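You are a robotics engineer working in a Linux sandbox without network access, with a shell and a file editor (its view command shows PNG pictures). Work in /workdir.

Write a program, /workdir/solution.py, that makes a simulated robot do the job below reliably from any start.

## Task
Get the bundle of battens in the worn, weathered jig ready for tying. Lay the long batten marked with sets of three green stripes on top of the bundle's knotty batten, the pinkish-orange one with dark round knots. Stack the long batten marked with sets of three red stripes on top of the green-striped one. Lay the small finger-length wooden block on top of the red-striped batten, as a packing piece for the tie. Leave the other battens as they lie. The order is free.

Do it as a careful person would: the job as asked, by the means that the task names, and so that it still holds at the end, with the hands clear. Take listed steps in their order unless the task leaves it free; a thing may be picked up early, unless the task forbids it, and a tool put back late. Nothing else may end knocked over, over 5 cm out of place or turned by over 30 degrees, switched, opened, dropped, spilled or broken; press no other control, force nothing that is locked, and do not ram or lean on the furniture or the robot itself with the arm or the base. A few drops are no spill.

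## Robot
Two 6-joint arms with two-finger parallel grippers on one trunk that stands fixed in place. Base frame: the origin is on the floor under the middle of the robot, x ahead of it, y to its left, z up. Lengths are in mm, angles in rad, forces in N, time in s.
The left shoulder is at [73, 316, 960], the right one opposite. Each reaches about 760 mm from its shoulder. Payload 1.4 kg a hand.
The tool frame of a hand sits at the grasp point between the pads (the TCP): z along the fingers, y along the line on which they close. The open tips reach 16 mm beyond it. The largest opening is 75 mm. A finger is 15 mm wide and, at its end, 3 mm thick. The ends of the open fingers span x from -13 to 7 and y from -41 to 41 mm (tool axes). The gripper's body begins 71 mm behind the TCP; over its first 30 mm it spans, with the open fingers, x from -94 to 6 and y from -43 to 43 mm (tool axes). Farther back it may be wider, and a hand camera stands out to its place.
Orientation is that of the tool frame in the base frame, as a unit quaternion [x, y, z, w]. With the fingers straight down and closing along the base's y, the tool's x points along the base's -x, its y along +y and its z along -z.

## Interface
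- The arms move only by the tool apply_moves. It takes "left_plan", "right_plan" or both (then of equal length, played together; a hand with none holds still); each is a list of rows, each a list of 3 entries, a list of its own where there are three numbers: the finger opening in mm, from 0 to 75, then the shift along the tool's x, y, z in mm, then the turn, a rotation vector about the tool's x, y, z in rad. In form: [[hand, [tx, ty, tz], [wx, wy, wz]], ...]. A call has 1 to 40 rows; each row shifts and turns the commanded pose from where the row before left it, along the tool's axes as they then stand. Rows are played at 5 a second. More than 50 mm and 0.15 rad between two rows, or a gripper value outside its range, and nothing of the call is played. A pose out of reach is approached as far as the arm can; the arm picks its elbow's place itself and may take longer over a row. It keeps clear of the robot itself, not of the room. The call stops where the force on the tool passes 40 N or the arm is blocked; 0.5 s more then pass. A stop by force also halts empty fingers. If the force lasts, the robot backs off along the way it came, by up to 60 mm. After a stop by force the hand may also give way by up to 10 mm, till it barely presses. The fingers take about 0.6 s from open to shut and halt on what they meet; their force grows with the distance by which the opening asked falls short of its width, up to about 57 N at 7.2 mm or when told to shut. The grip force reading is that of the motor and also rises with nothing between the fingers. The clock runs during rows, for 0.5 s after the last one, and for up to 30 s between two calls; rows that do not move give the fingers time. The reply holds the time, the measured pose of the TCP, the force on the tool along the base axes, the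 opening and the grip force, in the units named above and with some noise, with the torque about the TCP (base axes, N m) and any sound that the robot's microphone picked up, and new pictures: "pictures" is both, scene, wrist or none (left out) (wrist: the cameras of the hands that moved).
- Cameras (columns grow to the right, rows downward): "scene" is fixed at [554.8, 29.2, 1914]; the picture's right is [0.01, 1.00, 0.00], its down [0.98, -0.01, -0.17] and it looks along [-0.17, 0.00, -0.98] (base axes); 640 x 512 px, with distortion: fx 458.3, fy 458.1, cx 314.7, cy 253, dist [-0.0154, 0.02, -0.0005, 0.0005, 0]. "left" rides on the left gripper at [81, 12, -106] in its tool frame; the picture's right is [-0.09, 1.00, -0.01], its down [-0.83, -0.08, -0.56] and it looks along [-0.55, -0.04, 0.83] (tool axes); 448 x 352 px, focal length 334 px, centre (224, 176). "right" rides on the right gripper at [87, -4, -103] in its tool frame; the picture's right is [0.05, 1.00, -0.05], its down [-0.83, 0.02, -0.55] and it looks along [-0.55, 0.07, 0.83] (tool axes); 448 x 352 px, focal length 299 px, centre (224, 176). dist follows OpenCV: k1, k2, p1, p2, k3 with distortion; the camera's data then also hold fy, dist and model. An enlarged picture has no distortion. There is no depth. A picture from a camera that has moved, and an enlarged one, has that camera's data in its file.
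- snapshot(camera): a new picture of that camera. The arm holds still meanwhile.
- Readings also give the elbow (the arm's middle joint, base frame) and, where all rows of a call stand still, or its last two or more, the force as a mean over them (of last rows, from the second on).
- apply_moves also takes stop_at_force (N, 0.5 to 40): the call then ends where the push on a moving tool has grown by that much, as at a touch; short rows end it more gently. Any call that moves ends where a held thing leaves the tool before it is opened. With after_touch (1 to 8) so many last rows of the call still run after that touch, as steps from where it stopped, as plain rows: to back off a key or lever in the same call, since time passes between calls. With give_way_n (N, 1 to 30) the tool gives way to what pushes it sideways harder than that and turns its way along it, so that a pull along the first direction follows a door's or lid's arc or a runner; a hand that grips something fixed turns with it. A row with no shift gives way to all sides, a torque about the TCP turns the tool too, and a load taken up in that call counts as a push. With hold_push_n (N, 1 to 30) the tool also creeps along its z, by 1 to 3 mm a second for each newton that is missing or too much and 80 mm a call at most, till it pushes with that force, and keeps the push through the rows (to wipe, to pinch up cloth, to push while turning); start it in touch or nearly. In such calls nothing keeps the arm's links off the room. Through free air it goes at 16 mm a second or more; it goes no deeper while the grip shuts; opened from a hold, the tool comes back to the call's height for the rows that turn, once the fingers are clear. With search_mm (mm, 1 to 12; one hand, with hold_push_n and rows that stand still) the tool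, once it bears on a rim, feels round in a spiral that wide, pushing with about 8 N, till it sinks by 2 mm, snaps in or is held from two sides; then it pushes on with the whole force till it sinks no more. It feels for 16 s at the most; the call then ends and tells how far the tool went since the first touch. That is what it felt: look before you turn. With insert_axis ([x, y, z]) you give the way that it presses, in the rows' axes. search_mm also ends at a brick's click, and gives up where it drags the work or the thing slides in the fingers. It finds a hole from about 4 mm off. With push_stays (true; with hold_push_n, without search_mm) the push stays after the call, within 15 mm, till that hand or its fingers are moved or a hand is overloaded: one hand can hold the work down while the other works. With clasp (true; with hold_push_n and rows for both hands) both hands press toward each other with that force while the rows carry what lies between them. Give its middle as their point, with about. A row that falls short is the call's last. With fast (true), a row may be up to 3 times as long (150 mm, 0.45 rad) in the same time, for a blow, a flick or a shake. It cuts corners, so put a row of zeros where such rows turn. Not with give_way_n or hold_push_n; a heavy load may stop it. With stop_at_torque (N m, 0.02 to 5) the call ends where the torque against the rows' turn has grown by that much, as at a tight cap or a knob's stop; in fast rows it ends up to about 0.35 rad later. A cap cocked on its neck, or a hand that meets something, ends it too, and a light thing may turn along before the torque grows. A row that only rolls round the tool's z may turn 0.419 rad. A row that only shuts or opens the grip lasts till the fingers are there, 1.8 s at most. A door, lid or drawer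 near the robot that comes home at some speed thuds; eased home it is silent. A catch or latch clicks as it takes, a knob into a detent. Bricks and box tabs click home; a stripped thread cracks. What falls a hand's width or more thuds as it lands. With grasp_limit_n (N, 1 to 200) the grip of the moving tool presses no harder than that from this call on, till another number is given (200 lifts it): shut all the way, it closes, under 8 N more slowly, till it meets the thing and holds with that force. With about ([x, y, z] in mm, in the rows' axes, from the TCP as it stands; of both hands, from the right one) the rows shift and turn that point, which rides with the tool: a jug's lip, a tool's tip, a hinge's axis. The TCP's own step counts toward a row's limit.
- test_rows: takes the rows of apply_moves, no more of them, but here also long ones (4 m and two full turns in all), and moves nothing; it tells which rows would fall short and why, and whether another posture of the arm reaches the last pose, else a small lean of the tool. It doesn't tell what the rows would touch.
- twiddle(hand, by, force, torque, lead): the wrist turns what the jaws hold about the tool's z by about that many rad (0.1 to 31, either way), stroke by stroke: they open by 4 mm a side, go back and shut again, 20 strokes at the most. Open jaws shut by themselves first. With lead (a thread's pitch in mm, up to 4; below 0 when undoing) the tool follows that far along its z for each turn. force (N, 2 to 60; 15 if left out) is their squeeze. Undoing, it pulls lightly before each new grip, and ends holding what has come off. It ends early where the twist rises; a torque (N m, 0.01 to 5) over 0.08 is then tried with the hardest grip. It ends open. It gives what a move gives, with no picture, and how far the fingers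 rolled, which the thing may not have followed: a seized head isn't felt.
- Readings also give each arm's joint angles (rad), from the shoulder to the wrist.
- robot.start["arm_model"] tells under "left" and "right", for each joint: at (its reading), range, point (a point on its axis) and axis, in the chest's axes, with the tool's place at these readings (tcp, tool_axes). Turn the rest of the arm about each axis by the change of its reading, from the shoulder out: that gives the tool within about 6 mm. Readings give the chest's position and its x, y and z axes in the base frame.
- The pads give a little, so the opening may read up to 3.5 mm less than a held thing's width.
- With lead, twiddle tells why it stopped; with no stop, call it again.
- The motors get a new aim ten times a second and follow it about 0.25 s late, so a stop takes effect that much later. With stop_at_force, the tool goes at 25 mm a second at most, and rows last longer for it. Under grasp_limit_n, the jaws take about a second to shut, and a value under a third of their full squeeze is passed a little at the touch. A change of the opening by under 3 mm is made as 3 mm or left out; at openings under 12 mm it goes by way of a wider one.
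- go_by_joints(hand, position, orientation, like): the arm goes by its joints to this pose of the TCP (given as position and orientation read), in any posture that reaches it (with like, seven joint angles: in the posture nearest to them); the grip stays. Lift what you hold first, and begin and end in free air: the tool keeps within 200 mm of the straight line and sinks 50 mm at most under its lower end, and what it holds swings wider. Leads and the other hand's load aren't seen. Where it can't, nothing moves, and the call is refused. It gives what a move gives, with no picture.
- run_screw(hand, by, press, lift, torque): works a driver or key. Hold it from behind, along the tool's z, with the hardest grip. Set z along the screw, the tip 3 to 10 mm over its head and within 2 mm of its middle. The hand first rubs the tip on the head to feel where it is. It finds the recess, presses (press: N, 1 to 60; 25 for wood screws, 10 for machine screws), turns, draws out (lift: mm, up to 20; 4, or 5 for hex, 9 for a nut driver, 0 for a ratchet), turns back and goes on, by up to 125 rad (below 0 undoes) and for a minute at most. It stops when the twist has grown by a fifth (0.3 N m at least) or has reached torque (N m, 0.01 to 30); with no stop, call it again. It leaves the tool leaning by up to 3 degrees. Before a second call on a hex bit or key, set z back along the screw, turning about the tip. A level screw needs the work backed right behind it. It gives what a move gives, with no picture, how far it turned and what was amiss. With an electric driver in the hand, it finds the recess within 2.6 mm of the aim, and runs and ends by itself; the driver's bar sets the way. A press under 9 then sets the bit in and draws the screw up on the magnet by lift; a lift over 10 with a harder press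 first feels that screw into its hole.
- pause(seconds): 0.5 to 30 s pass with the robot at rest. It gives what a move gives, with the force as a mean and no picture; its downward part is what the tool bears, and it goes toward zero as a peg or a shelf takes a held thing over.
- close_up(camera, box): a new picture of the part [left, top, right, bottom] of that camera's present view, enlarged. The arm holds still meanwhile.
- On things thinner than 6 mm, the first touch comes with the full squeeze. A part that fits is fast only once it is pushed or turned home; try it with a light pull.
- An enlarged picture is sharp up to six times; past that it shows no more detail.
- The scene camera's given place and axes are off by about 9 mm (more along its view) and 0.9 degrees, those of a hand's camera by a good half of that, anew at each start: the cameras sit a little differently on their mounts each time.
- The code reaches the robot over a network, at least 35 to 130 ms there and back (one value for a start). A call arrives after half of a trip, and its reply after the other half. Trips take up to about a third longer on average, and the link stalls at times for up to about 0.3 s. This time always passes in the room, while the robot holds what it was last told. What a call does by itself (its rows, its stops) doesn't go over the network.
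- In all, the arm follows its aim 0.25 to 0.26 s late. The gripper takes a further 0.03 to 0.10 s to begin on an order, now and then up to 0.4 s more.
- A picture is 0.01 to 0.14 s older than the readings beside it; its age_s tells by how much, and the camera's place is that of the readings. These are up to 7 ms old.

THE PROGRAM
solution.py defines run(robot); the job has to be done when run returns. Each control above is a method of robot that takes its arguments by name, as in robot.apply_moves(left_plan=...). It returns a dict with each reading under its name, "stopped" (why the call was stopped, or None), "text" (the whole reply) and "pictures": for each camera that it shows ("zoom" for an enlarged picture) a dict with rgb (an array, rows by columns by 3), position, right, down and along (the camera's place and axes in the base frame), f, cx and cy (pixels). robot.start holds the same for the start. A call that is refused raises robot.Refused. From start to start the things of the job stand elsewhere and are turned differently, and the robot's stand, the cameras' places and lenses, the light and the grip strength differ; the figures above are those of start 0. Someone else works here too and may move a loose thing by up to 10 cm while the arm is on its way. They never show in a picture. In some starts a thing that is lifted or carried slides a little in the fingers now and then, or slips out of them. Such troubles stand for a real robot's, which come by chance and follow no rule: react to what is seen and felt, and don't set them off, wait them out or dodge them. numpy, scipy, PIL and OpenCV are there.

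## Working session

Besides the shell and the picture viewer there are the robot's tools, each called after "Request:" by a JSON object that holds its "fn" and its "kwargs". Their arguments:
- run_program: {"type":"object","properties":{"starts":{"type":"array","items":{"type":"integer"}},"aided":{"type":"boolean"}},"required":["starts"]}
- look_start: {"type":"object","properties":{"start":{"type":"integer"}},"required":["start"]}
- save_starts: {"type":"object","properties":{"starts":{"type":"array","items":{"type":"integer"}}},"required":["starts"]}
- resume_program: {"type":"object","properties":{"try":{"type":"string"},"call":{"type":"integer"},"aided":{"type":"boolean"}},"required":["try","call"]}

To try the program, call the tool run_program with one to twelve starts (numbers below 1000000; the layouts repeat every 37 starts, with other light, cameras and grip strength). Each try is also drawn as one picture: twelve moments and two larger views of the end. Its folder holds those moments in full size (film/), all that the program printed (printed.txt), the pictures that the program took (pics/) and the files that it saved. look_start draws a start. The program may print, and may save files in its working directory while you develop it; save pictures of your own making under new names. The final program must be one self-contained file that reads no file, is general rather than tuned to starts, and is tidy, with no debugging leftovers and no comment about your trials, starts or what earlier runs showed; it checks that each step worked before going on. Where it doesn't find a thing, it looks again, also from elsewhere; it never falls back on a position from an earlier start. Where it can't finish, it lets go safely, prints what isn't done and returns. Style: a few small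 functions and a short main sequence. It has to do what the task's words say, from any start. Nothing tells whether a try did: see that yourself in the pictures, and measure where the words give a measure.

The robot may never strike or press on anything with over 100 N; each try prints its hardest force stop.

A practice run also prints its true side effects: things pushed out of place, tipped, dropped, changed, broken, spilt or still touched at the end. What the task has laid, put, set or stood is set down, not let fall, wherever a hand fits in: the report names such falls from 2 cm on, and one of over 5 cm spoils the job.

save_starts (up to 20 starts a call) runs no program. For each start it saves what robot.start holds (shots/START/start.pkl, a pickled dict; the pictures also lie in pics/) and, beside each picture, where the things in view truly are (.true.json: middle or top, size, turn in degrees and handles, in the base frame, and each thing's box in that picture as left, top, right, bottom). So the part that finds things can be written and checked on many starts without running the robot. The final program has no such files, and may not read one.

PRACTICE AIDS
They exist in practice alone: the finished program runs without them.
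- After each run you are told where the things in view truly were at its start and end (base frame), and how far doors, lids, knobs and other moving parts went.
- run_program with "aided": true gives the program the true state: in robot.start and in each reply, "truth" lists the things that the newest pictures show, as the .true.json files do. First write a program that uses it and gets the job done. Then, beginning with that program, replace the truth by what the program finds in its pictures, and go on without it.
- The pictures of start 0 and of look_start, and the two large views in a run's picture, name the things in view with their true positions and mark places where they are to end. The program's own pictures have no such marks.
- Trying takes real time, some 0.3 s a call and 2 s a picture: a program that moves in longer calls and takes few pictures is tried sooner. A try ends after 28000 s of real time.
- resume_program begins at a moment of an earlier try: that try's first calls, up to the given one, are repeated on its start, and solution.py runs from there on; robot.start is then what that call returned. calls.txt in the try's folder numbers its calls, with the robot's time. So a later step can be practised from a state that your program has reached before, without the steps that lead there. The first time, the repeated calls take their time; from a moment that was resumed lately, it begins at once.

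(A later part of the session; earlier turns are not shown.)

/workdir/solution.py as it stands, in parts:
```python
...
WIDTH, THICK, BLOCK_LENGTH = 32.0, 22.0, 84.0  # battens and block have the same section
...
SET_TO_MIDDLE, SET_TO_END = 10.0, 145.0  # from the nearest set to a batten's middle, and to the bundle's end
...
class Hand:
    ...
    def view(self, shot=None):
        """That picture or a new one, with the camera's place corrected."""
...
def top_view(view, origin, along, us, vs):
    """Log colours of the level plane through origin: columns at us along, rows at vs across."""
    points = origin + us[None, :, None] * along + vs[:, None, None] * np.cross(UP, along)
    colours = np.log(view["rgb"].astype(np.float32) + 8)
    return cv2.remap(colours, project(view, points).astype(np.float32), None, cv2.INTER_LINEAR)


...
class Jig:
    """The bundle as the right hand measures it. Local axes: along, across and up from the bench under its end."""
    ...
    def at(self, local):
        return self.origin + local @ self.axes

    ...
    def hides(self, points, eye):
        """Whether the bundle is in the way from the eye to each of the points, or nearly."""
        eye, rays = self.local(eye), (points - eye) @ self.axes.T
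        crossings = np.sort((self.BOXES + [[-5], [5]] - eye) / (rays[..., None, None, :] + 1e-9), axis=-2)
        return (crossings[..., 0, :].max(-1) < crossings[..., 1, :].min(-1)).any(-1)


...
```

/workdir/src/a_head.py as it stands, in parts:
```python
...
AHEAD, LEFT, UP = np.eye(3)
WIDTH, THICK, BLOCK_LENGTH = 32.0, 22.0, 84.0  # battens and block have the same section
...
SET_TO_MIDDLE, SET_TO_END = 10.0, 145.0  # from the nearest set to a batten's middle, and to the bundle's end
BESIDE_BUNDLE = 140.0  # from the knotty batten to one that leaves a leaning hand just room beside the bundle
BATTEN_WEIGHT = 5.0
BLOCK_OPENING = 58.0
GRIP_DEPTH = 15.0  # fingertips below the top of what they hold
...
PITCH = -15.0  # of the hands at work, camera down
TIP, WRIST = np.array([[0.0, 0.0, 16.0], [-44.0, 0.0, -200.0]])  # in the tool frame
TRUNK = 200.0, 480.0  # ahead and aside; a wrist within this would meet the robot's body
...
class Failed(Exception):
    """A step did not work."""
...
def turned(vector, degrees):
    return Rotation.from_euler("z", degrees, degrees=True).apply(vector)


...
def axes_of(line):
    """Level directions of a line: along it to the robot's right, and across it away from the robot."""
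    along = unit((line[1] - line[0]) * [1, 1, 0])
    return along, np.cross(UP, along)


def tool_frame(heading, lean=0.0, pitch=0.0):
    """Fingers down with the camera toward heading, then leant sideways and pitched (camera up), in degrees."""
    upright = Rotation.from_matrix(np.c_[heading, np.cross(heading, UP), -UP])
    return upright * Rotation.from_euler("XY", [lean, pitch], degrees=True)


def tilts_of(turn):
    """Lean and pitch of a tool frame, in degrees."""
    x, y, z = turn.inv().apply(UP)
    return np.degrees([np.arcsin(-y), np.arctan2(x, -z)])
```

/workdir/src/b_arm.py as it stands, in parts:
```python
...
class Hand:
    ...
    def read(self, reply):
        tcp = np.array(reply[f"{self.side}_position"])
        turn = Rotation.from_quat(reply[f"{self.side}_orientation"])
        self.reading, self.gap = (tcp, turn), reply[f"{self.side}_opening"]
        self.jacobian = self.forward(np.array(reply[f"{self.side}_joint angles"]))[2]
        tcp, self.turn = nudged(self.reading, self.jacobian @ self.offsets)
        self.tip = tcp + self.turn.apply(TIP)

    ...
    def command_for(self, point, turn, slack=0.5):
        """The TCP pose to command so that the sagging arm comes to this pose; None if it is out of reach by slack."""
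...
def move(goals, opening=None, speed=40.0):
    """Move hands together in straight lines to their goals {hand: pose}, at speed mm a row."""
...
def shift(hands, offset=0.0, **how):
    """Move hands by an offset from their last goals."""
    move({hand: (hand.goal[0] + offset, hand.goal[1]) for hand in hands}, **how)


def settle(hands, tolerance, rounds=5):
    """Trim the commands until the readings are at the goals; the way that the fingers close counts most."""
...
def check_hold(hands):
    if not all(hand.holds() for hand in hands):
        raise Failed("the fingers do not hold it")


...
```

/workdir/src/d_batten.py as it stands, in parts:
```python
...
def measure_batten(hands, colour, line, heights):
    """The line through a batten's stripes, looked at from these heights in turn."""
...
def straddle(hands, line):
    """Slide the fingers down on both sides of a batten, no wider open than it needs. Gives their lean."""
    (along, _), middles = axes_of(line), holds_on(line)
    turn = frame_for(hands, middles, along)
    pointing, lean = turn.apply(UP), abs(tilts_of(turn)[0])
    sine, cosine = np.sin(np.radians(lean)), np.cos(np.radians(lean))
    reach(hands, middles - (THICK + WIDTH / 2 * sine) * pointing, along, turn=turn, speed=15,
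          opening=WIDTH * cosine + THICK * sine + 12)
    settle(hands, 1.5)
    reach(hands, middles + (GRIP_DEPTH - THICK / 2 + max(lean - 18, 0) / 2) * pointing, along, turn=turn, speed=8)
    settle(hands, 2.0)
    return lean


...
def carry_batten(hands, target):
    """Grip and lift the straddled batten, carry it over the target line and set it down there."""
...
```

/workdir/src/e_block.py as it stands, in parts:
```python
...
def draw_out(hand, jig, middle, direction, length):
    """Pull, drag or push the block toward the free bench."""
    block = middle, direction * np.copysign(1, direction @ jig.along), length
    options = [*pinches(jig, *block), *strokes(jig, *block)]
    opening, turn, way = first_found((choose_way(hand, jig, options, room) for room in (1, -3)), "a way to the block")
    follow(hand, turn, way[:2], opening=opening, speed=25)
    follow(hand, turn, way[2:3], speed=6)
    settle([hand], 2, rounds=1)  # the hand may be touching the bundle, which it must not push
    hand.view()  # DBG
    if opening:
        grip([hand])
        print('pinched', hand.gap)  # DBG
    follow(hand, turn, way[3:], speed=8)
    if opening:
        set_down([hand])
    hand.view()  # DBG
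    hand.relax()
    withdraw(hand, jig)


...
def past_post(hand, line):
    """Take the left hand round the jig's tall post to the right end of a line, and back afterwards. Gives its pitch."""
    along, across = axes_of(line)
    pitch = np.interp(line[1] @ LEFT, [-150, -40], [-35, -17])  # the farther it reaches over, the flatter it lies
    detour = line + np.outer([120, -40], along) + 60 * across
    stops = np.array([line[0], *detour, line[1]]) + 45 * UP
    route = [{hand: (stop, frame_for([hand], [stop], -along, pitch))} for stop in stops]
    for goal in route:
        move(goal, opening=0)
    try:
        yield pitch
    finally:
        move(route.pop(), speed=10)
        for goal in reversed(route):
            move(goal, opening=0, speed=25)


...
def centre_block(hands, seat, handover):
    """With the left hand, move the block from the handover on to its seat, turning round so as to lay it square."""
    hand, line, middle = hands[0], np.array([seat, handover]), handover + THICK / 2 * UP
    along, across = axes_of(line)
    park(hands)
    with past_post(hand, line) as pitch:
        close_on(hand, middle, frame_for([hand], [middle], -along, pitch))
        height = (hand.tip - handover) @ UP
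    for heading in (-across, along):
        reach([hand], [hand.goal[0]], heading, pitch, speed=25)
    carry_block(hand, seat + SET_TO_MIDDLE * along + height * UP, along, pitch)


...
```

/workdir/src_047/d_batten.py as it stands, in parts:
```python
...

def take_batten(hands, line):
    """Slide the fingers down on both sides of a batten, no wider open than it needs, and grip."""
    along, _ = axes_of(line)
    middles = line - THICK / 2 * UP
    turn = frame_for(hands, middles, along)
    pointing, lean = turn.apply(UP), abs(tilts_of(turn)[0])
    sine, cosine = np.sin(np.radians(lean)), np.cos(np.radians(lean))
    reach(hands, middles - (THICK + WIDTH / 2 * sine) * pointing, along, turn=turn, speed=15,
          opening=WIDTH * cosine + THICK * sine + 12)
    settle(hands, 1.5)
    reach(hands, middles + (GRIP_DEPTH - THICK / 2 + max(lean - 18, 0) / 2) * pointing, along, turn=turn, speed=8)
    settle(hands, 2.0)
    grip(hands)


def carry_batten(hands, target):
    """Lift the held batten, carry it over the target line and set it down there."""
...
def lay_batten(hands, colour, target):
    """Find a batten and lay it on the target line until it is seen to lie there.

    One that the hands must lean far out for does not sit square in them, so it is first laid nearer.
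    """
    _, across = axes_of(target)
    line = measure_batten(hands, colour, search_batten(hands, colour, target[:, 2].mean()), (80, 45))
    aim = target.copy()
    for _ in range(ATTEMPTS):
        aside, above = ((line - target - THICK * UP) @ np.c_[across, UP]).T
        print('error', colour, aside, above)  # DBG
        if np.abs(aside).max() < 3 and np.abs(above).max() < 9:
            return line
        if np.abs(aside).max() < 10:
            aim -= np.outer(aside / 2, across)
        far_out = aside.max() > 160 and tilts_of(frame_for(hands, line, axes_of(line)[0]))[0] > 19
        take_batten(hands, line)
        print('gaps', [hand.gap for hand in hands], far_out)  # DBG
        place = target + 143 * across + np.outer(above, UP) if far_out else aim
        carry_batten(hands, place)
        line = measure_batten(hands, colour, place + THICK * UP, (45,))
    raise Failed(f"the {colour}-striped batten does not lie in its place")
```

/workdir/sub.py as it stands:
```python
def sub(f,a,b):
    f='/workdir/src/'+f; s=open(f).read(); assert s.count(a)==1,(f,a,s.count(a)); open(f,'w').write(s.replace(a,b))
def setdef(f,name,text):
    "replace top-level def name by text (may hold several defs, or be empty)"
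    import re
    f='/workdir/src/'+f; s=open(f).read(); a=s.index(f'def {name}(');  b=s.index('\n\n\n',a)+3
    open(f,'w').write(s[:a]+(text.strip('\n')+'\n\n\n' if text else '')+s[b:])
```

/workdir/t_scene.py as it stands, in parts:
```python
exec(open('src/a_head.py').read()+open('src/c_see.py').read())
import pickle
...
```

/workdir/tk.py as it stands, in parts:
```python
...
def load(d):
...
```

```bash
cd /workdir && cp -r src src_049 && cp src_047/d_batten.py src/ && cat > ed.py <<'E'
from sub import *
sub('a_head.py','''BESIDE_BUNDLE = 140.0  # from the knotty batten to one that leaves a leaning hand just room beside the bundle
''','')
sub('a_head.py','''TIP, WRIST =''','''SQUARE_LEAN = 18  # fingers that lean no more than this roll a batten square between them
TIP, WRIST =''')
setdef('b_arm.py','frame_for','''
def frame_for(hand, point, heading, pitch, liked=0):
    """The tool frame for a point on or over a batten: leant, or else skewed, until there is some reach to spare."""
    leans = sorted(range(-34, 60, 2), key=lambda lean: abs(lean - liked))
    for skew, lean in itertools.product(range(0, 25, 6), leans):
        turn = tool_frame(turned(heading, skew), lean, pitch)
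        if all(hand.command_for(point + spare, turn) for spare in (8 * (AHEAD + UP), turn.apply(20 * UP), -8 * AHEAD)):
            return turn
    raise Failed("a place is out of reach")


def poses_for(hands, points, heading, pitch=PITCH):
    """Goals at points on or over a batten. The hands lean alike, unless one of them has to lean far."""
    leans = [tilts_of(frame_for(hand, point, heading, pitch))[0] for hand, point in zip(hands, points)]
    liked = min(max(leans, key=abs), SQUARE_LEAN)
    return {hand: (point, frame_for(hand, point, heading, pitch, liked)) for hand, point in zip(hands, points)}
''')
setdef('b_arm.py','reach','''
def reach(hands, points, heading, pitch=PITCH, **how):
    move(poses_for(hands, points, heading, pitch), **how)
''')
setdef('d_batten.py','take_batten','''
def take_batten(hands, line):
    """Slide the fingers down on both sides of a batten, no wider open than it needs, and grip.

    The more upright hand shuts first: one that leans far could roll the batten over on to its side.
    """
    goals = poses_for(hands, line - THICK / 2 * UP, axes_of(line)[0])
    leans = {hand: abs(tilts_of(turn)[0]) for hand, (_, turn) in goals.items()}
    slant = min(max(leans.values()) / 3, 8)
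    for depth, speed, tolerance in ((-THICK - slant, 15, 1.5), (GRIP_DEPTH - THICK / 2, 8, 2.0)):
        move({hand: (middle + depth * turn.apply(UP), turn) for hand, (middle, turn) in goals.items()},
             opening=WIDTH + slant + 12, speed=speed)
        settle(hands, tolerance)
    for hand in sorted(hands, key=leans.get):
        grip(hand)
''')
setdef('b_arm.py','grip','''
def grip(hand):
    shift([hand], opening=0)
    check_hold([hand])
''')
sub('d_batten.py','''    """Find a batten and lay it on the target line until it is seen to lie there.

    One that the hands must lean far out for does not sit square in them, so it is first laid nearer.
    """''','''    """Find a batten and lay it on the target line until it is seen to lie there. Gives its line."""''')
sub('d_batten.py','''        far_out = aside.max() > 160 and tilts_of(frame_for(hands, line, axes_of(line)[0]))[0] > 19
''','')
sub('d_batten.py',''', far_out)  # DBG
        place = target + 143 * across + np.outer(above, UP) if far_out else aim
        carry_batten(hands, place)
        line = measure_batten(hands, colour, place + THICK * UP, (45,))''',''')  # DBG
        carry_batten(hands, aim)
        line = measure_batten(hands, colour, aim + THICK * UP, (45,))''')
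s=open('/workdir/src/e_block.py').read()
s=s.replace('grip([hand])','grip(hand)').replace('frame_for([hand], [stop],','frame_for(hand, stop,').replace('frame_for([hand], [middle],','frame_for(hand, middle,')
open('/workdir/src/e_block.py','w').write(s)
E
python ed.py && ./build.sh; grep -n "frame_for\|turn=turn" src/*.py | cut -c1-150; X='cal|knot|gap|twist|seat|error' N=1500 ./lg.sh 049 351; python t2.py 049_351:58,59,60,61,62,63,64,65,66 048_314:52,53,54
```

```text
1015 solution.py
src/b_arm.py:135:def frame_for(hand, point, heading, pitch, liked=0):
src/b_arm.py:147:    leans = [tilts_of(frame_for(hand, point, heading, pitch))[0] for hand, point in zip(hands, points)]
src/b_arm.py:149:    return {hand: (point, frame_for(hand, point, heading, pitch, liked)) for hand, point in zip(hands, points)}
src/e_block.py:292:    route = [{hand: (stop, frame_for(hand, stop, -along, pitch))} for stop in stops]
src/e_block.py:317:        close_on(hand, middle, frame_for(hand, middle, -along, pitch))
== 351: 57:way75 [0. 0.] 4.0 18 0 [ 72. -25. 40.] hlp [ 0. -0. -20.] low 80.0; 58:block; 61:way75 [0. 0.] 4.0 18 0 [ 72. -38. 40.] hlp [ 0. -0. -20.] low 80.0; 62:block; 64:way75 [0. 0.] 4.0 18 0 [72. 0. 40.] hlp [ 0. -0. -20.] low 80.0; 65:block; 65:way75 [0. 0.] 4.0 18 0 [72. 70. 40.] hlp [ 0. -0. -20.] low 80.0; 66:block; 66:place_block: the block was not found; 69:way75 [0. 0.] 4.0 18 0 [ 72. -25. 40.] hlp [ 0. -0. -20.] low 80.0; 70:block; 73:way75 [0. 0.] 4.0 18 0 [ 72. -38. 40.] hlp [ 0. -0. -20.] low 80.0; 74:block; 76:way75 [0. 0.] 4.0 18 0 [72. 0. 40.] hlp [ 0. -0. -20.] low 80.0; 77:block; 77:way75 [0. 0.] 4.0 18 0 [72. 70. 40.] hlp [ 0. -0. -20.] low 80.0; 78:block; 78:place_block: the block was not found; 81:way75 [0. 0.] 4.0 18 0 [ 72. -25. 40.] hlp [ 0. -0. -20.] low 80.0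; 82:block; 85:way75 [0. 0.] 4.0 18 0 [ 72. -38. 40.] hlp [ 0. -0. -20.] low 80.0; 86:block; 88:way75 [0. 0.] 4.0 18 0 [72. 0. 40.] hlp [ 0. -0. -20.] low 80.0; 89:block; 89:way75 [0. 0.] 4.0 18 0 [72. 70. 40.] hlp [ 0. -0. -20.] low 80.0; 90:block; 90:place_block: the block was not found; 93:way75 [0. 0.] 4.0 18 0 [ 72. -25. 40.] hlp [ 0. -0. -20.] low 80.0; 94:block; 97:way75 [0. 0.] 4.0 18 0 [ 72. -38. 40.] hlp [ 0. -0. -20.] low 80.0; 98:block; 100:way75 [0. 0.] 4.0 18 0 [72. 0. 40.] hlp [ 0. -0. -20.] low 80.0; 101:block; 101:way75 [0. 0.] 4.0 18 0 [72. 70. 40.] hlp [ 0. -0. -20.] low 80.0; 102:block; 102:place_block: the block was not found; 105:way75 [0. 0.] 4.0 18 0 [ 72. -25. 40.] hlp 
```

View /workdir/pics/o.png

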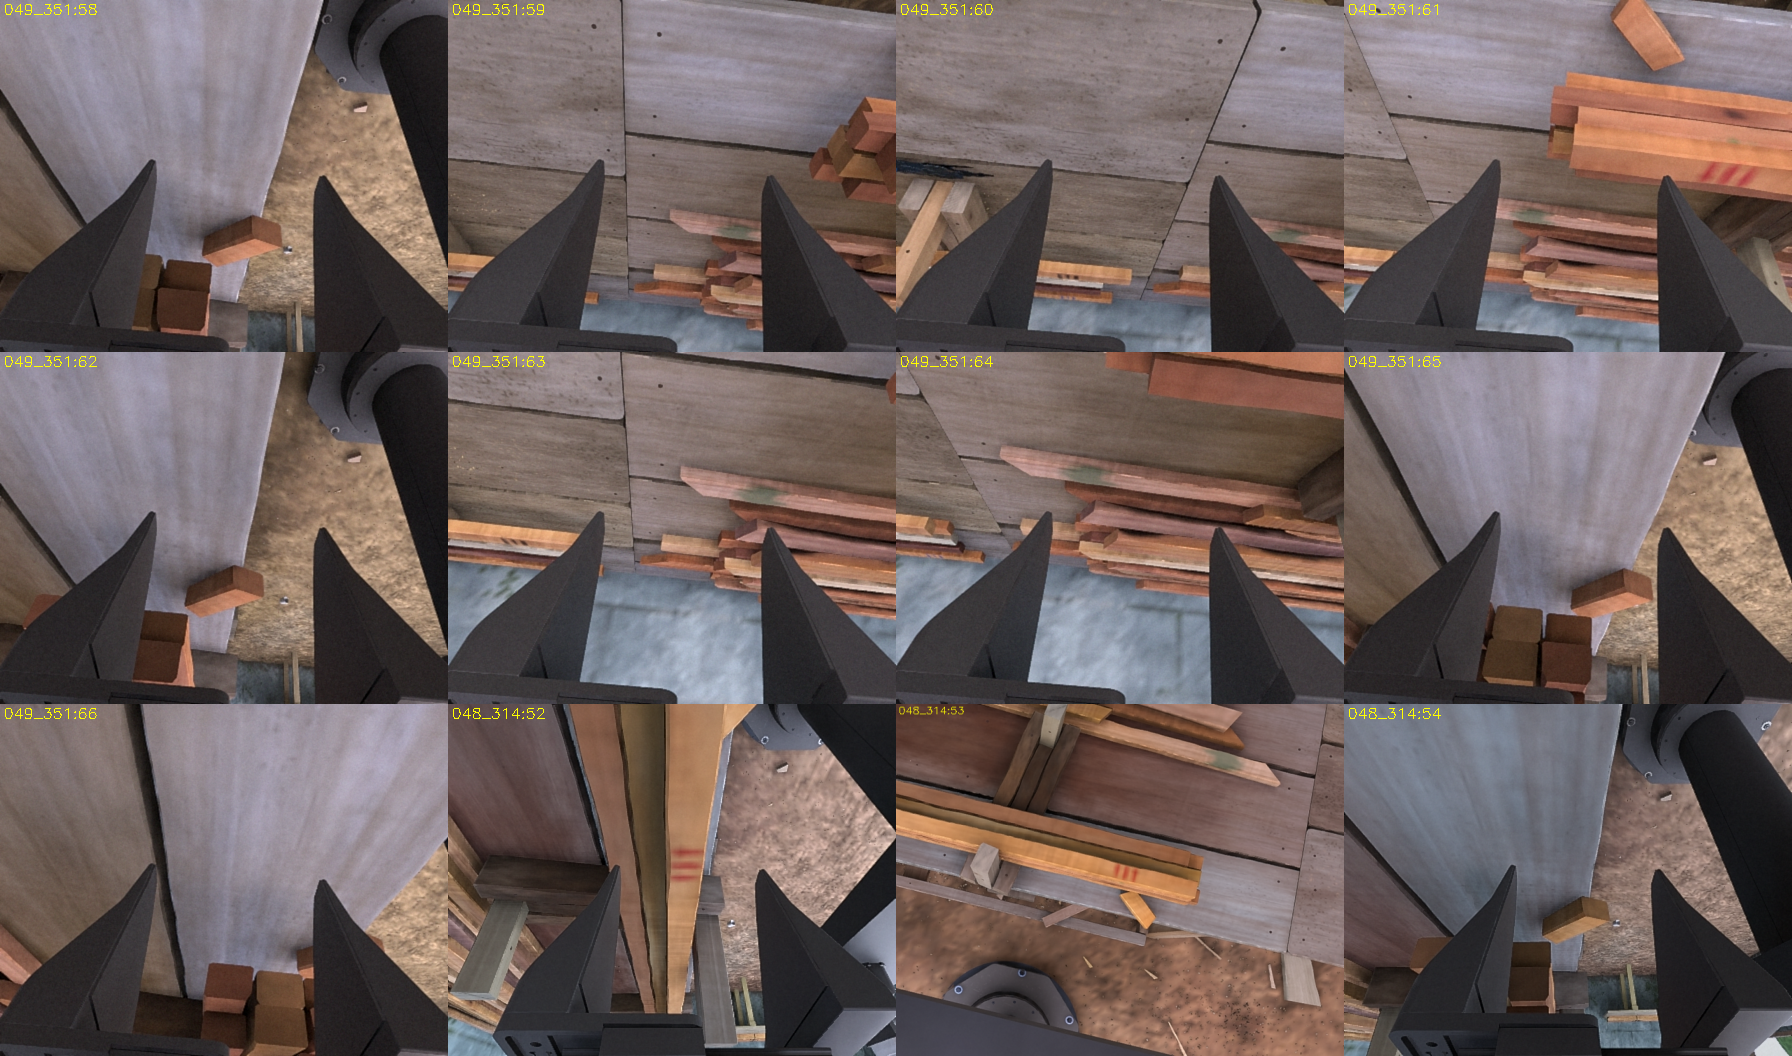

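```bash
cd /workdir && cat > tc0.py <<'E'
# collect block views
import pickle,glob,re,os,numpy as np
from solution import *
num=lambda s:np.array(re.findall(r'-?\d+\.?\d*',s),float)
ds={}
for d in sorted(glob.glob('runs/0[345]*_start*')):
    if int(d[5:8])>=35 and os.path.exists(d+'/log.txt') and 'block' in open(d+'/log.txt').read(): ds[d.split('start')[1]]=d
out=[]
for s,d in ds.items():
    L=open(d+'/log.txt').read().splitlines(); kn=[l for l in L if l.startswith('knotty')]
    if not kn: continue
    kn=num(kn[-1]).reshape(2,3); V=pickle.load(open(d+'/views.pkl','rb')); n=0; sc=None
    for l in L:
        if l.startswith('view'):
            k=int(l.split()[1])
            if 'scene' in l: sc=k
        if l.startswith(('block','relook')) and n<5:
            if n==0: out.append((s,sc,'scene',kn,V[sc]))
            n+=1; out.append((s,k,l.split()[0],kn,V[k]))
pickle.dump(out,open('bviews.pkl','wb')); print(len(out),len(ds))
E
python tc0.py; cat > tc1.py <<'E'
import pickle,numpy as np
from multiprocessing import Pool
from solution import *
np.set_printoptions(precision=0,suppress=True,linewidth=200)
B=pickle.load(open('bviews.pkl','rb'))
def mkjig(kn):
    j=Jig.__new__(Jig); j.along,j.across=axes_of(kn); j.axes=np.array([j.along,j.across,UP]); j.origin=kn[1]+SET_TO_END*j.along-104*UP; return j
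def fb(view,jig,w):
    us, vs = np.arange(-240, 560.0), np.arange(-170, 340.0)
    grid = np.stack(np.broadcast_arrays(us, vs[:, None], 0), -1)
    faces = []
    for level in (0, THICK):
        colours = np.logaddexp(top_view(view, jig.origin + level * UP, jig.along, us, vs), 3.5)
        wood = colours @ np.float32(w)
        faces.append(np.where(jig.hides(jig.at(grid) + level * UP, view["position"]), np.median(wood), wood))
    wood = cv2.GaussianBlur(np.minimum(*faces), (0, 0), 2)
    slope = np.hypot(*np.gradient(wood))
    best, found = 2.0, np.full(5,np.nan)
    for level in np.arange(0.1, wood.max(), 0.04):
        for outline in cv2.findContours(np.uint8(wood > level), cv2.RETR_EXTERNAL, cv2.CHAIN_APPROX_NONE)[0]:
            (column, row), size, angle = cv2.minAreaRect(outline)
            score = np.percentile(slope[outline[:, 0, 1], outline[:, 0, 0]], 25) * 2 * sum(size)
            if score > best and 18 < min(size) < WIDTH + 12 and max(size) < BLOCK_LENGTH + 14 and vs[0] + row > -68:
                best, found = score, np.array([us[0] + column, vs[0] + row,(angle + 90 * (size[1] > size[0]))%180,max(size),score])
    return found
W=[(1,0,-1),(2,-2,0),(3,-4,1)]
def f(b):
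    j=mkjig(b[3]); return np.array([fb(b[4],j,w) for w in W])
if __name__=='__main__':
    with Pool(8) as P: O=P.map(f,B)
    pickle.dump(O,open('bres.pkl','wb'))
    for b,o in zip(B,O):
        d=np.abs(o[0]-o[1]); d[2]=min(d[2],180-d[2])
        if not (d[:4]<[5,5,6,9]).all() or not o[0,4]>5: print(b[:3],*o)
    O=np.array(O); print(np.nanmedian(O[:,:,4],0))
E
python tc1.py
```

```text
242 68
('66', 32, 'scene') [nan nan nan nan nan] [-110.  162.    0.   56.    2.] [-109.  162.    0.   44.    4.]
('73', 49, 'scene') [nan nan nan nan nan] [nan nan nan nan nan] [100. 322.   3.  92.   3.]
('73', 51, 'block') [ 50. -16. 135.  65.   4.] [ 50. -15. 135.  70.  11.] [ 51. -15. 137.  72.  11.]
('42', 32, 'scene') [nan nan nan nan nan] [-123.  127.    0.   48.    5.] [-123.  127.    0.   48.    9.]
('42', 37, 'block') [-22.  31. 141.  47.  10.] [-22.  33. 135.  47.   9.] [-22.  31. 142.  43.   5.]
('88', 52, 'scene') [-53.  78. 152.  34.   7.] [-58.  84.   0.  46.   8.] [-58.  85.   0.  50.   8.]
('5', 32, 'scene') [-4. 43. 90. 54.  5.] [-186.   89.    0.   31.    4.] [-186.   88.    0.   31.    7.]
('298', 51, 'scene') [ 51. 110. 154.  55.   8.] [ 47. 101.   0.  56.   7.] [48. 98.  7. 61.  7.]
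('302', 51, 'scene') [nan nan nan nan nan] [nan nan nan nan nan] [nan nan nan nan nan]
('304', 53, 'scene') [nan nan nan nan nan] [nan nan nan nan nan] [nan nan nan nan nan]
('307', 51, 'scene') [171.   8.  63.  81.   7.] [22. 12. 90. 82.  7.] [-18.  82.   0.  90.   5.]
('325', 52, 'block') [ 15. 113. 143.  84.  11.] [ 12. 107. 143.  84.  11.] [ 13. 106. 143.  82.  11.]
('330', 51, 'scene') [ 49. -31. 101.  30.   7.] [ 49. -30.  11.  28.   6.] [ 49. -30.  11.  30.   6.]
('301', 51, 'scene') [-15. 108.   0.  82.   5.] [-20. 107. 178.  92.   3.] [nan nan nan nan nan]
('314', 54, 'block') [-60. -42. 143.  69.   5.] [nan nan nan nan nan] [nan nan nan nan nan]
('335', 51, 'scene') [nan nan nan nan nan] [102. 307. 176.  83.   2.] [104. 307. 176.  77.   3.]
('339', 53, 'scene') [-3. 42. 90. 32.  7.] [-5. 41. 81. 31.  8.] [-4. 41. 84. 31.  8.]
('347', 54, 'scene') [nan nan nan nan nan] [nan nan nan nan nan] [nan nan nan nan nan]
('351', 58, 'block') [-63. -44. 144.  58.   2.] [-63. -42. 143.  63.   7.] [-64. -40. 143.  62.  10.]
('351', 62, 'block') [-65. -39. 135.  68.   4.] [-67. -38. 142.  71.   8.] [-68. -37. 141.  75.  11.]
('351', 65, 'block') [-60. -44. 144.  48.   3.] [-61. -42. 144.  51.   6.] [-62. -41. 145.  55.   8.]
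('351', 66, 'block') [nan nan nan nan nan] [nan nan nan nan nan] [nan nan nan nan nan]
('351', 70, 'block') [-63. -43. 143.  58.   3.] [-63. -41. 142.  62.   7.] [-63. -39. 141.  64.  10.]
[14. 12. 10.]
```

```bash
cd /workdir && ls && cat build.sh && wc -l src/* && cat src/a_head.py src/b_arm.py
```

```text
bres.pkl
build.sh
bviews.pkl
cam.py
dump.py
ed.py
ev.py
kin.py
knots.pkl
lay.py
lg.sh
lib0.py
marks.py
mont.py
mv.sh
obs.pkl
pics
runs
shots
solution.py
src
src_019
src_033
src_035
src_038
src_040
src_044
src_047
src_049
st.py
start0
sub.py
t.py
t1.py
t2.py
t3.py
t4.py
t45.py
t5.py
t_lean.py
t_scene.py
tb0.py
tb1.py
tb10.py
tb2.py
tb3.py
tb4.py
tb5.py
tb6.py
tb7.py
tb8.py
tb9.py
tc0.py
tc1.py
tf.py
tk.py
tk2.py
tk3.py
tk4.py
tk5.py
tm.py
tm2.py
tm3.py
tm4.py
tm5.py
tm6.py
#!/bin/bash
cd /workdir
if [ "$1" = final ]; then cat src/[a-y]_*.py | grep -v '# DBG' > solution.py; else cat src/*.py > solution.py; fi
python -c "import solution" && wc -l solution.py
   87 src/a_head.py
  216 src/b_arm.py
  109 src/c_see.py
  204 src/d_batten.py
  338 src/e_block.py
   27 src/f_main.py
   34 src/z_dev.py
 1015 total
"""Stack the green- and the red-striped batten on the knotty one, and lay the block on top.

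Each hand measures with its own camera what it is about to touch, so the errors of its readings cancel.
A line is a pair of points on the middle of a batten's top, one as each hand (left, right) measures it.
"""
import contextlib
import functools
import itertools
import re

import cv2
import numpy as np
from scipy import ndimage, optimize
from scipy.spatial.transform import Rotation

AHEAD, LEFT, UP = np.eye(3)
WIDTH, THICK, BLOCK_LENGTH = 32.0, 22.0, 84.0  # battens and block have the same section
STRIPE_PITCH, SET_SPACING = 15.6, 525.0  # from stripe to stripe, and from one set of three to the next
SET_TO_MIDDLE, SET_TO_END = 10.0, 145.0  # from the nearest set to a batten's middle, and to the bundle's end
BATTEN_WEIGHT = 5.0
BLOCK_OPENING = 58.0
GRIP_DEPTH = 15.0  # fingertips below the top of what they hold
PRESS_DEPTH = 12.0  # aimed this far into a thing, the soft arm presses with about 3 N
FREE_SPOT = np.array([115.0, 30.0, 0.0])  # on the bench beyond the bundle, in the jig's axes
PITCH = -15.0  # of the hands at work, camera down
SQUARE_LEAN = 18  # fingers that lean no more than this roll a batten square between them
TIP, WRIST = np.array([[0.0, 0.0, 16.0], [-44.0, 0.0, -200.0]])  # in the tool frame
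TRUNK = 200.0, 480.0  # ahead and aside; a wrist within this would meet the robot's body
AXES = "right", "down", "along"
STIFFNESS = np.array([80, 80, np.inf, 80, 10, 10, 10]) * 1e3  # of the joints, N mm / rad
TRIM_LIMIT = np.array([10, 10, 15, 0.025, 0.025, 0.025])
TRAVEL_HEIGHT = 995.0  # about the highest that the fingertips get while pointing down
RETREAT = 90.0  # how far the fingers go in and out along themselves
ATTEMPTS = 6


class Failed(Exception):
    """A step did not work."""


class FellShort(Failed):
    """An arm did not get as far as it was told."""


def unit(vector):
    return vector / np.linalg.norm(vector)


def turned(vector, degrees):
    return Rotation.from_euler("z", degrees, degrees=True).apply(vector)


def nudged(pose, change):
    """A pose (point, rotation) after a shift and a turn, given as six numbers."""
    return pose[0] + change[:3], Rotation.from_rotvec(change[3:]) * pose[1]


def distance(start, end):
    """How far one pose is from another, with the turn counted as the way that the wrist would swing."""
    return np.linalg.norm(end[0] - start[0]) + 280 * (end[1] * start[1].inv()).magnitude()


def between(start, end, count):
    """Points and rotations from one pose to another in so many steps, with the wrist going straight."""
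    turns = start[1] * Rotation.from_rotvec(np.linspace(0, (start[1].inv() * end[1]).as_rotvec(), count + 1))
    wrists = np.linspace(*(point + turn.apply(WRIST) for point, turn in (start, end)), count + 1)
    return wrists - turns.apply(WRIST), turns


def axes_of(line):
    """Level directions of a line: along it to the robot's right, and across it away from the robot."""
    along = unit((line[1] - line[0]) * [1, 1, 0])
    return along, np.cross(UP, along)


def tool_frame(heading, lean=0.0, pitch=0.0):
    """Fingers down with the camera toward heading, then leant sideways and pitched (camera up), in degrees."""
    upright = Rotation.from_matrix(np.c_[heading, np.cross(heading, UP), -UP])
    return upright * Rotation.from_euler("XY", [lean, pitch], degrees=True)


def tilts_of(turn):
    """Lean and pitch of a tool frame, in degrees."""
    x, y, z = turn.inv().apply(UP)
    return np.degrees([np.arcsin(-y), np.arctan2(x, -z)])


# ---------------------------------------------------------------- arms

class Hand:
    """One arm. Its poses are those of the fingertips: (point, rotation)."""

    def __init__(self, robot, side):
        self.robot, self.side = robot, side
        self.outward = LEFT if side == "left" else -LEFT
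        self.model = {key: np.array(value) for key, value in robot.start["arm_model"][side].items()}
        self.offsets = np.zeros(7)  # true joint angles beyond the readings
        self.lens = np.zeros(3)  # true place of the camera beyond the given one, tool axes
        self.opening = 75.0
        self.read(robot.start)
        self.resync()

    def read(self, reply):
        tcp = np.array(reply[f"{self.side}_position"])
        turn = Rotation.from_quat(reply[f"{self.side}_orientation"])
        self.reading, self.gap = (tcp, turn), reply[f"{self.side}_opening"]
        self.jacobian = self.forward(np.array(reply[f"{self.side}_joint angles"]))[2]
        tcp, self.turn = nudged(self.reading, self.jacobian @ self.offsets)
        self.tip = tcp + self.turn.apply(TIP)

    def resync(self):
        """Go on from where the arm is read to be."""
        self.commanded, self.goal = self.reading, (self.tip, self.turn)
        self.relax()

    def relax(self):
        self.load = 0.0  # weight that the commands allow for
        self.trim = np.zeros(6)  # shift and turn that cancel the tracking error

    def holds(self):
        return self.opening == 0 and self.gap > THICK / 2

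    def forward(self, joints):
        """TCP, orientation and Jacobian at these joint angles."""
        turn, shift, axes, points = np.eye(3), np.array(self.robot.start["chest position"]), [], []
        for axis, point, angle in zip(self.model["axis"], self.model["point"], joints - self.model["at"]):
            axes.append(turn @ axis)
            points.append(turn @ point + shift)
            turn = turn @ cv2.Rodrigues(axis * angle)[0]
            shift = points[-1] - turn @ point
        tcp = turn @ self.model["tcp"] + shift
        return tcp, Rotation.from_matrix(turn @ self.model["tool_axes"].T), np.c_[np.cross(axes, tcp - points), axes].T

    def command_for(self, point, turn, slack=0.5):
        """The TCP pose to command so that the sagging arm comes to this pose; None if it is out of reach by slack."""
        point, turn = nudged((point, turn), self.trim)
        tcp = point - turn.apply(TIP)
        wrist = tcp + turn.apply(WRIST)
        if wrist[0] < TRUNK[0] - slack and abs(wrist[1]) < TRUNK[1]:
            return None
        margin = np.array([0.05, 0.05, 0, 0.25, 0.02, 0.05, 0.04])
        low, high = self.model["range"].T + self.offsets
        joints = np.array([0, 0.6, 0, 1.5, 1, 1.57, 0])
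        for allowed in [0.5] * 24 + [slack]:
            got, got_turn, jacobian = self.forward(joints)
            error = np.r_[tcp - got, 200 * (turn * got_turn.inv()).as_rotvec()]
            if np.linalg.norm(error) < allowed:
                return self.forward(joints - self.offsets + jacobian[2] * self.load / STIFFNESS)[:2]
            jacobian[3:] *= 200
            step = jacobian.T @ np.linalg.solve(jacobian @ jacobian.T + 30 * np.eye(6), error)
            joints += step / max(1, 2 * np.abs(step).max())
            joints = np.clip(joints, low + margin, high - margin)
        return None

    def rows_to(self, command, count):
        """Rows that lead to a TCP pose, which becomes the commanded one."""
        points, turns = between(self.commanded, command, count)
        self.commanded = command
        steps, spin = turns[:-1].inv().apply(np.diff(points, axis=0)), (turns[0].inv() * turns[1]).as_rotvec()
        return [[self.opening, step.tolist(), spin.tolist()] for step in steps]

    def shoot(self):
        """A new picture of this hand's camera, with the readings that go with it."""
        picture = self.robot.snapshot(camera=self.side)["pictures"][self.side]
        return dict(picture, reading=self.reading, jacobian=self.jacobian)

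    def view(self, shot=None):
        """That picture or a new one, with the camera's place corrected."""
        shot = shot or self.shoot()
        tcp, turn = nudged(shot["reading"], shot["jacobian"] @ self.offsets)
        fix = turn * shot["reading"][1].inv()
        position = tcp + fix.apply(shot["position"] - shot["reading"][0]) + turn.apply(self.lens)
        return dict(shot, position=position, **{axis: fix.apply(shot[axis]) for axis in AXES})


def move(goals, opening=None, speed=40.0):
    """Move hands together in straight lines to their goals {hand: pose}, at speed mm a row."""
    commands = {hand: hand.command_for(*pose, slack=20) for hand, pose in goals.items()}
    if None in commands.values():
        raise Failed("a place is out of reach")
    count = max(distance(hand.commanded, command) for hand, command in commands.items()) // speed + 1
    plans = {}
    for hand, command in commands.items():
        hand.goal, hand.opening = goals[hand], hand.opening if opening is None else float(opening)
        rest = [[hand.opening, [0, 0, 0], [0, 0, 0]]]
        plans[f"{hand.side}_plan"] = hand.rows_to(command, min(int(count), 39)) + rest
    try:
        reply = hand.robot.apply_moves(**plans)
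    except hand.robot.Refused as refusal:
        reply = dict(hand.robot.pause(seconds=0.5), stopped=str(refusal))
    print(*[l for l in reply["text"].splitlines() if not l.startswith(("time_s", "left_", "right_", "chest", "stops so")) and "joints allow" not in l], end="")  # DBG
    for hand in goals:
        hand.read(reply)
        if f"{hand.side} hand out of reach" in reply["text"]:  # the next rows go on from the turn that it got to
            hand.commanded = hand.commanded[0], hand.reading[1]
    if reply["stopped"] or any(float(mm) > 6 for mm in re.findall(r"short by ([\d.]+) mm", reply["text"])):
        for hand in goals:
            hand.resync()
        raise Failed(f"a move was stopped: {reply['stopped']}") if reply["stopped"] else FellShort("a move fell short")


def shift(hands, offset=0.0, **how):
    """Move hands by an offset from their last goals."""
    move({hand: (hand.goal[0] + offset, hand.goal[1]) for hand in hands}, **how)


def settle(hands, tolerance, rounds=5):
    """Trim the commands until the readings are at the goals; the way that the fingers close counts most."""
    for _ in range(rounds):
        errors = np.array([np.r_[h.goal[0] - h.tip, (h.goal[1] * h.turn.inv()).as_rotvec()] for h in hands])
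        if np.linalg.norm(hands[0].turn.inv().apply(errors[:, :3]) * [0.3, 1, 0.5], axis=1).max() < tolerance:
            return
        if sum(hand.holds() for hand in hands) == 2:  # hands on one batten can only roll it, together
            errors[:, 3:] = errors[:, 3:].mean(0) * LEFT
        for hand, error in zip(hands, errors):
            hand.trim = np.clip(hand.trim + 0.7 * error, -TRIM_LIMIT, TRIM_LIMIT)
        shift(hands, speed=2)
    if max(np.linalg.norm(hand.goal[0] - hand.tip) for hand in hands) > 10:
        raise Failed("a hand is held up")


def frame_for(hand, point, heading, pitch, liked=0):
    """The tool frame for a point on or over a batten: leant, or else skewed, until there is some reach to spare."""
    leans = sorted(range(-34, 60, 2), key=lambda lean: abs(lean - liked))
    for skew, lean in itertools.product(range(0, 25, 6), leans):
        turn = tool_frame(turned(heading, skew), lean, pitch)
        if all(hand.command_for(point + spare, turn) for spare in (8 * (AHEAD + UP), turn.apply(20 * UP), -8 * AHEAD)):
            return turn
    raise Failed("a place is out of reach")


def poses_for(hands, points, heading, pitch=PITCH):
    """Goals at points on or over a batten. The hands lean alike, unless one of them has to lean far."""
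    leans = [tilts_of(frame_for(hand, point, heading, pitch))[0] for hand, point in zip(hands, points)]
    liked = min(max(leans, key=abs), SQUARE_LEAN)
    return {hand: (point, frame_for(hand, point, heading, pitch, liked)) for hand, point in zip(hands, points)}


def reach(hands, points, heading, pitch=PITCH, **how):
    move(poses_for(hands, points, heading, pitch), **how)


def rise(hand, height=TRAVEL_HEIGHT):
    """Draw a hand back along its fingers and then up, as far as it gets toward this height."""
    for way in (-RETREAT * hand.turn.apply(UP), 250 * UP):
        for point in np.linspace(hand.goal[0] + way, hand.goal[0], 25, endpoint=False):
            if point[2] < height and hand.command_for(point, hand.goal[1]):
                with contextlib.suppress(FellShort):
                    move({hand: (point, hand.goal[1])})
                break


def stand_by(hands, ahead=330, aside=350):
    turn = tool_frame(-AHEAD, 0, PITCH)
    move({hand: (ahead * AHEAD + aside * hand.outward + TRAVEL_HEIGHT * UP, turn) for hand in hands})


def park(hands):
    """Take the hands up and aside, out of the scene camera's view of the work."""
    let_go(hands)
    for hand in hands:
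        hand.relax()
        rise(hand)
    stand_by(hands)
    stand_by(hands, 170, 520)
    for hand in hands:
        if distance((hand.tip, hand.turn), hand.goal) > 15:
            print('resync', hand.side, hand.tip - hand.goal[0])  # DBG
            hand.resync()


def check_hold(hands):
    if not all(hand.holds() for hand in hands):
        raise Failed("the fingers do not hold it")


def grip(hand):
    shift([hand], opening=0)
    check_hold([hand])


def set_down(hands):
    """Lower what the hands hold by the last millimetres, until they press lightly, and open them."""
    for hand in hands:
        hand.load = -1.0
    shift(hands, -7 * UP, speed=4)
    shift(hands, opening=min(max(hand.gap for hand in hands) + 14, 75))
    for hand in hands:
        hand.relax()


def let_go(hands):
    """After a mishap: lower whatever is still held until it rests on something, and open the hands."""
    holding = sinking = [hand for hand in hands if hand.holds()]
    with contextlib.suppress(Failed):
        while sinking:
            heights = {hand: hand.tip[2] for hand in sinking}
            shift(sinking, -25 * UP, speed=5)
            sinking = [hand for hand in sinking if hand.tip[2] < heights[hand] - 8]
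    if holding:
        move({hand: (hand.tip, hand.turn) for hand in holding}, opening=60, speed=8)
```

```bash
cd /workdir && cat src/c_see.py
```

```text
# ---------------------------------------------------------------- pictures

def project(view, points):
    """Pixels (column, row) of points in the base frame."""
    offset = points - view["position"]
    depth = np.maximum(offset @ view["along"], 1.0)
    plane = np.stack([offset @ view["right"], offset @ view["down"]], -1) / depth[..., None]
    radius2 = np.minimum((plane ** 2).sum(-1, keepdims=True), 2.0)
    k1, k2 = view.get("dist", (0, 0))[:2]
    return view["f"] * plane * (1 + k1 * radius2 + k2 * radius2 ** 2) + [view["cx"], view["cy"]]


def top_view(view, origin, along, us, vs):
    """Log colours of the level plane through origin: columns at us along, rows at vs across."""
    points = origin + us[None, :, None] * along + vs[:, None, None] * np.cross(UP, along)
    colours = np.log(view["rgb"].astype(np.float32) + 8)
    return cv2.remap(colours, project(view, points).astype(np.float32), None, cv2.INTER_LINEAR)


def paint(colours, colour):
    """How far each pixel tends to green or to red."""
    return (colours[..., 1] - colours[..., 0]) * (1 if colour == "green" else -1)


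def find_stripes(view, colour, near, along, span):
    """Where a set of three stripes shows on the level of near, within span of it; None if none does."""
    u, v = np.meshgrid(np.arange(-30, 31, 2), np.arange(-8, 9, 2)) / np.array(STRIPE_PITCH)
    pattern = np.float32(sum(np.exp(-((u - k) / 0.25) ** 2 - (v / 0.75) ** 4) for k in (-1, 0, 1)))
    pattern -= pattern.mean()
    best, spot = 0.78, None
    for scale in 1.08 ** np.arange(-6, 8):
        steps = np.arange(-span - 30, span + 31, 2 * scale)
        plane = paint(top_view(view, near, along, steps, steps), colour)
        likeness = cv2.matchTemplate(plane, pattern, cv2.TM_CCOEFF_NORMED)
        strength = cv2.matchTemplate(plane, pattern / (pattern ** 2).sum(), cv2.TM_CCORR)
        _, score, _, (column, row) = cv2.minMaxLoc(likeness * (strength > 0.15))
        if score > best:
            best, spot = score, near + steps[column + 15] * along + steps[row + 4] * np.cross(UP, along)
    return spot


def range_stripes(view, colour, spot, along):
    """The true middle of the set that shows at spot: its distance follows from the stripes' spacing."""
    us = np.arange(-34, 34.1, 0.25)
    for _ in range(3):
        profile = paint(top_view(view, spot, along, us, np.arange(-8, 9.0)), colour).mean(0)
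        above = np.maximum(profile - np.percentile(profile, [10, 95]).mean(), 0)
        labels, count = ndimage.label(above)
        stripes = np.argsort(ndimage.sum(above, labels, range(1, count + 1)))[-3:] + 1
        middles = np.sort([np.average(us, weights=above * (labels == k)) for k in stripes])
        if len(middles) < 3 or not 0.7 < (middles[2] - middles[1]) / (middles[1] - middles[0]) < 1.4:
            return None
        ray = spot + (middles[0] + middles[2]) / 2 * along - view["position"]
        spot = view["position"] + ray * 2 * STRIPE_PITCH / (middles[2] - middles[0])
    return spot


def find_edges(view, near, along, span):
    """Middle and direction of the batten whose two top edges run past near, within span to the side."""
    vs = np.arange(-span - WIDTH / 2, span + WIDTH / 2 + 0.1, 0.5)
    apart, fits = int(2 * WIDTH) - 2, []
    for angle in np.arange(-9, 9.1, 0.5):
        direction = turned(along, angle)
        profile = top_view(view, near, direction, np.arange(-110, 25, 2.0), vs).mean(1)
        edge = np.sqrt(np.linalg.norm(ndimage.gaussian_filter1d(profile, 1, axis=0, order=1), axis=1))
        pair = ndimage.gaussian_filter1d(edge[apart:] + edge[:-apart], 1.5)
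        fits.append((pair.max(), near + vs[pair.argmax() + apart // 2] * np.cross(UP, direction), direction))
    return max(fits, key=lambda fit: fit[0])[1:]


def read_stripes(view, colour, near, along):
    """Middle and direction of the batten's top at the stripes that show near a point; None if none do."""
    spot = find_stripes(view, colour, near, along, 130)
    spot = None if spot is None else range_stripes(view, colour, spot, along)
    return None if spot is None else find_edges(view, spot, along, 3)


def find_knot(view, near, along):
    """The clearest dark round knot on bright wood, on the level of near and within a bundle's width of it."""
    us, vs = np.arange(-330, 100, 2.0), np.arange(-90, 91, 2.0)
    plane = cv2.GaussianBlur(top_view(view, near, along, us, vs), (0, 0), 1)
    plain = ndimage.median_filter(plane, (1, 31, 1))
    dark = (plain - plane).mean(-1)
    u, v = np.meshgrid(np.arange(-30, 31, 2), np.arange(-12, 13, 2))
    likeness = cv2.matchTemplate(dark, np.float32(np.exp(-(u / 10) ** 2 - (v / 6) ** 2)), cv2.TM_CCOEFF_NORMED)
    red = plain[..., 0]
    likeness *= ((dark > 0.12) & (red > np.percentile(red, 90) - 0.3))[6:-6, 15:-15]
    _, score, _, (column, row) = cv2.minMaxLoc(likeness)
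    return near + us[column + 15] * along + vs[row + 6] * np.cross(UP, along) if score > 0.87 else None


def read_knotty(view, near, along, back=0):
    """Middle of the knotty batten's top beside a point, followed there from a knot; None if no knot shows."""
    knot = find_knot(view, near + back * along, along)
    if knot is None:
        return None
    middle, direction = find_edges(view, knot, -along, 8)
    return find_edges(view, middle + (near - middle) @ direction * direction, along, 8)[0]


def find_fingertip(backdrop, guess):
    """Pixel of the end of the dark finger that rises into the bright backdrop near the guess."""
    column, row = np.meshgrid(np.arange(-40, 41), np.arange(-40, 41)) / np.array(4.0)
    finger = cv2.GaussianBlur(np.float32((row < 0) | (np.abs(column) > 2 + 0.5 * row)), (0, 0), 3)
    patch = cv2.resize(cv2.getRectSubPix(backdrop, (81, 81), tuple(guess)), None, fx=4, fy=4)
    corner = cv2.minMaxLoc(cv2.matchTemplate(np.log(patch + 8), finger, cv2.TM_CCOEFF_NORMED))[3]
    return guess + (np.array(corner) + 40.5) / 4 - 40.5
```

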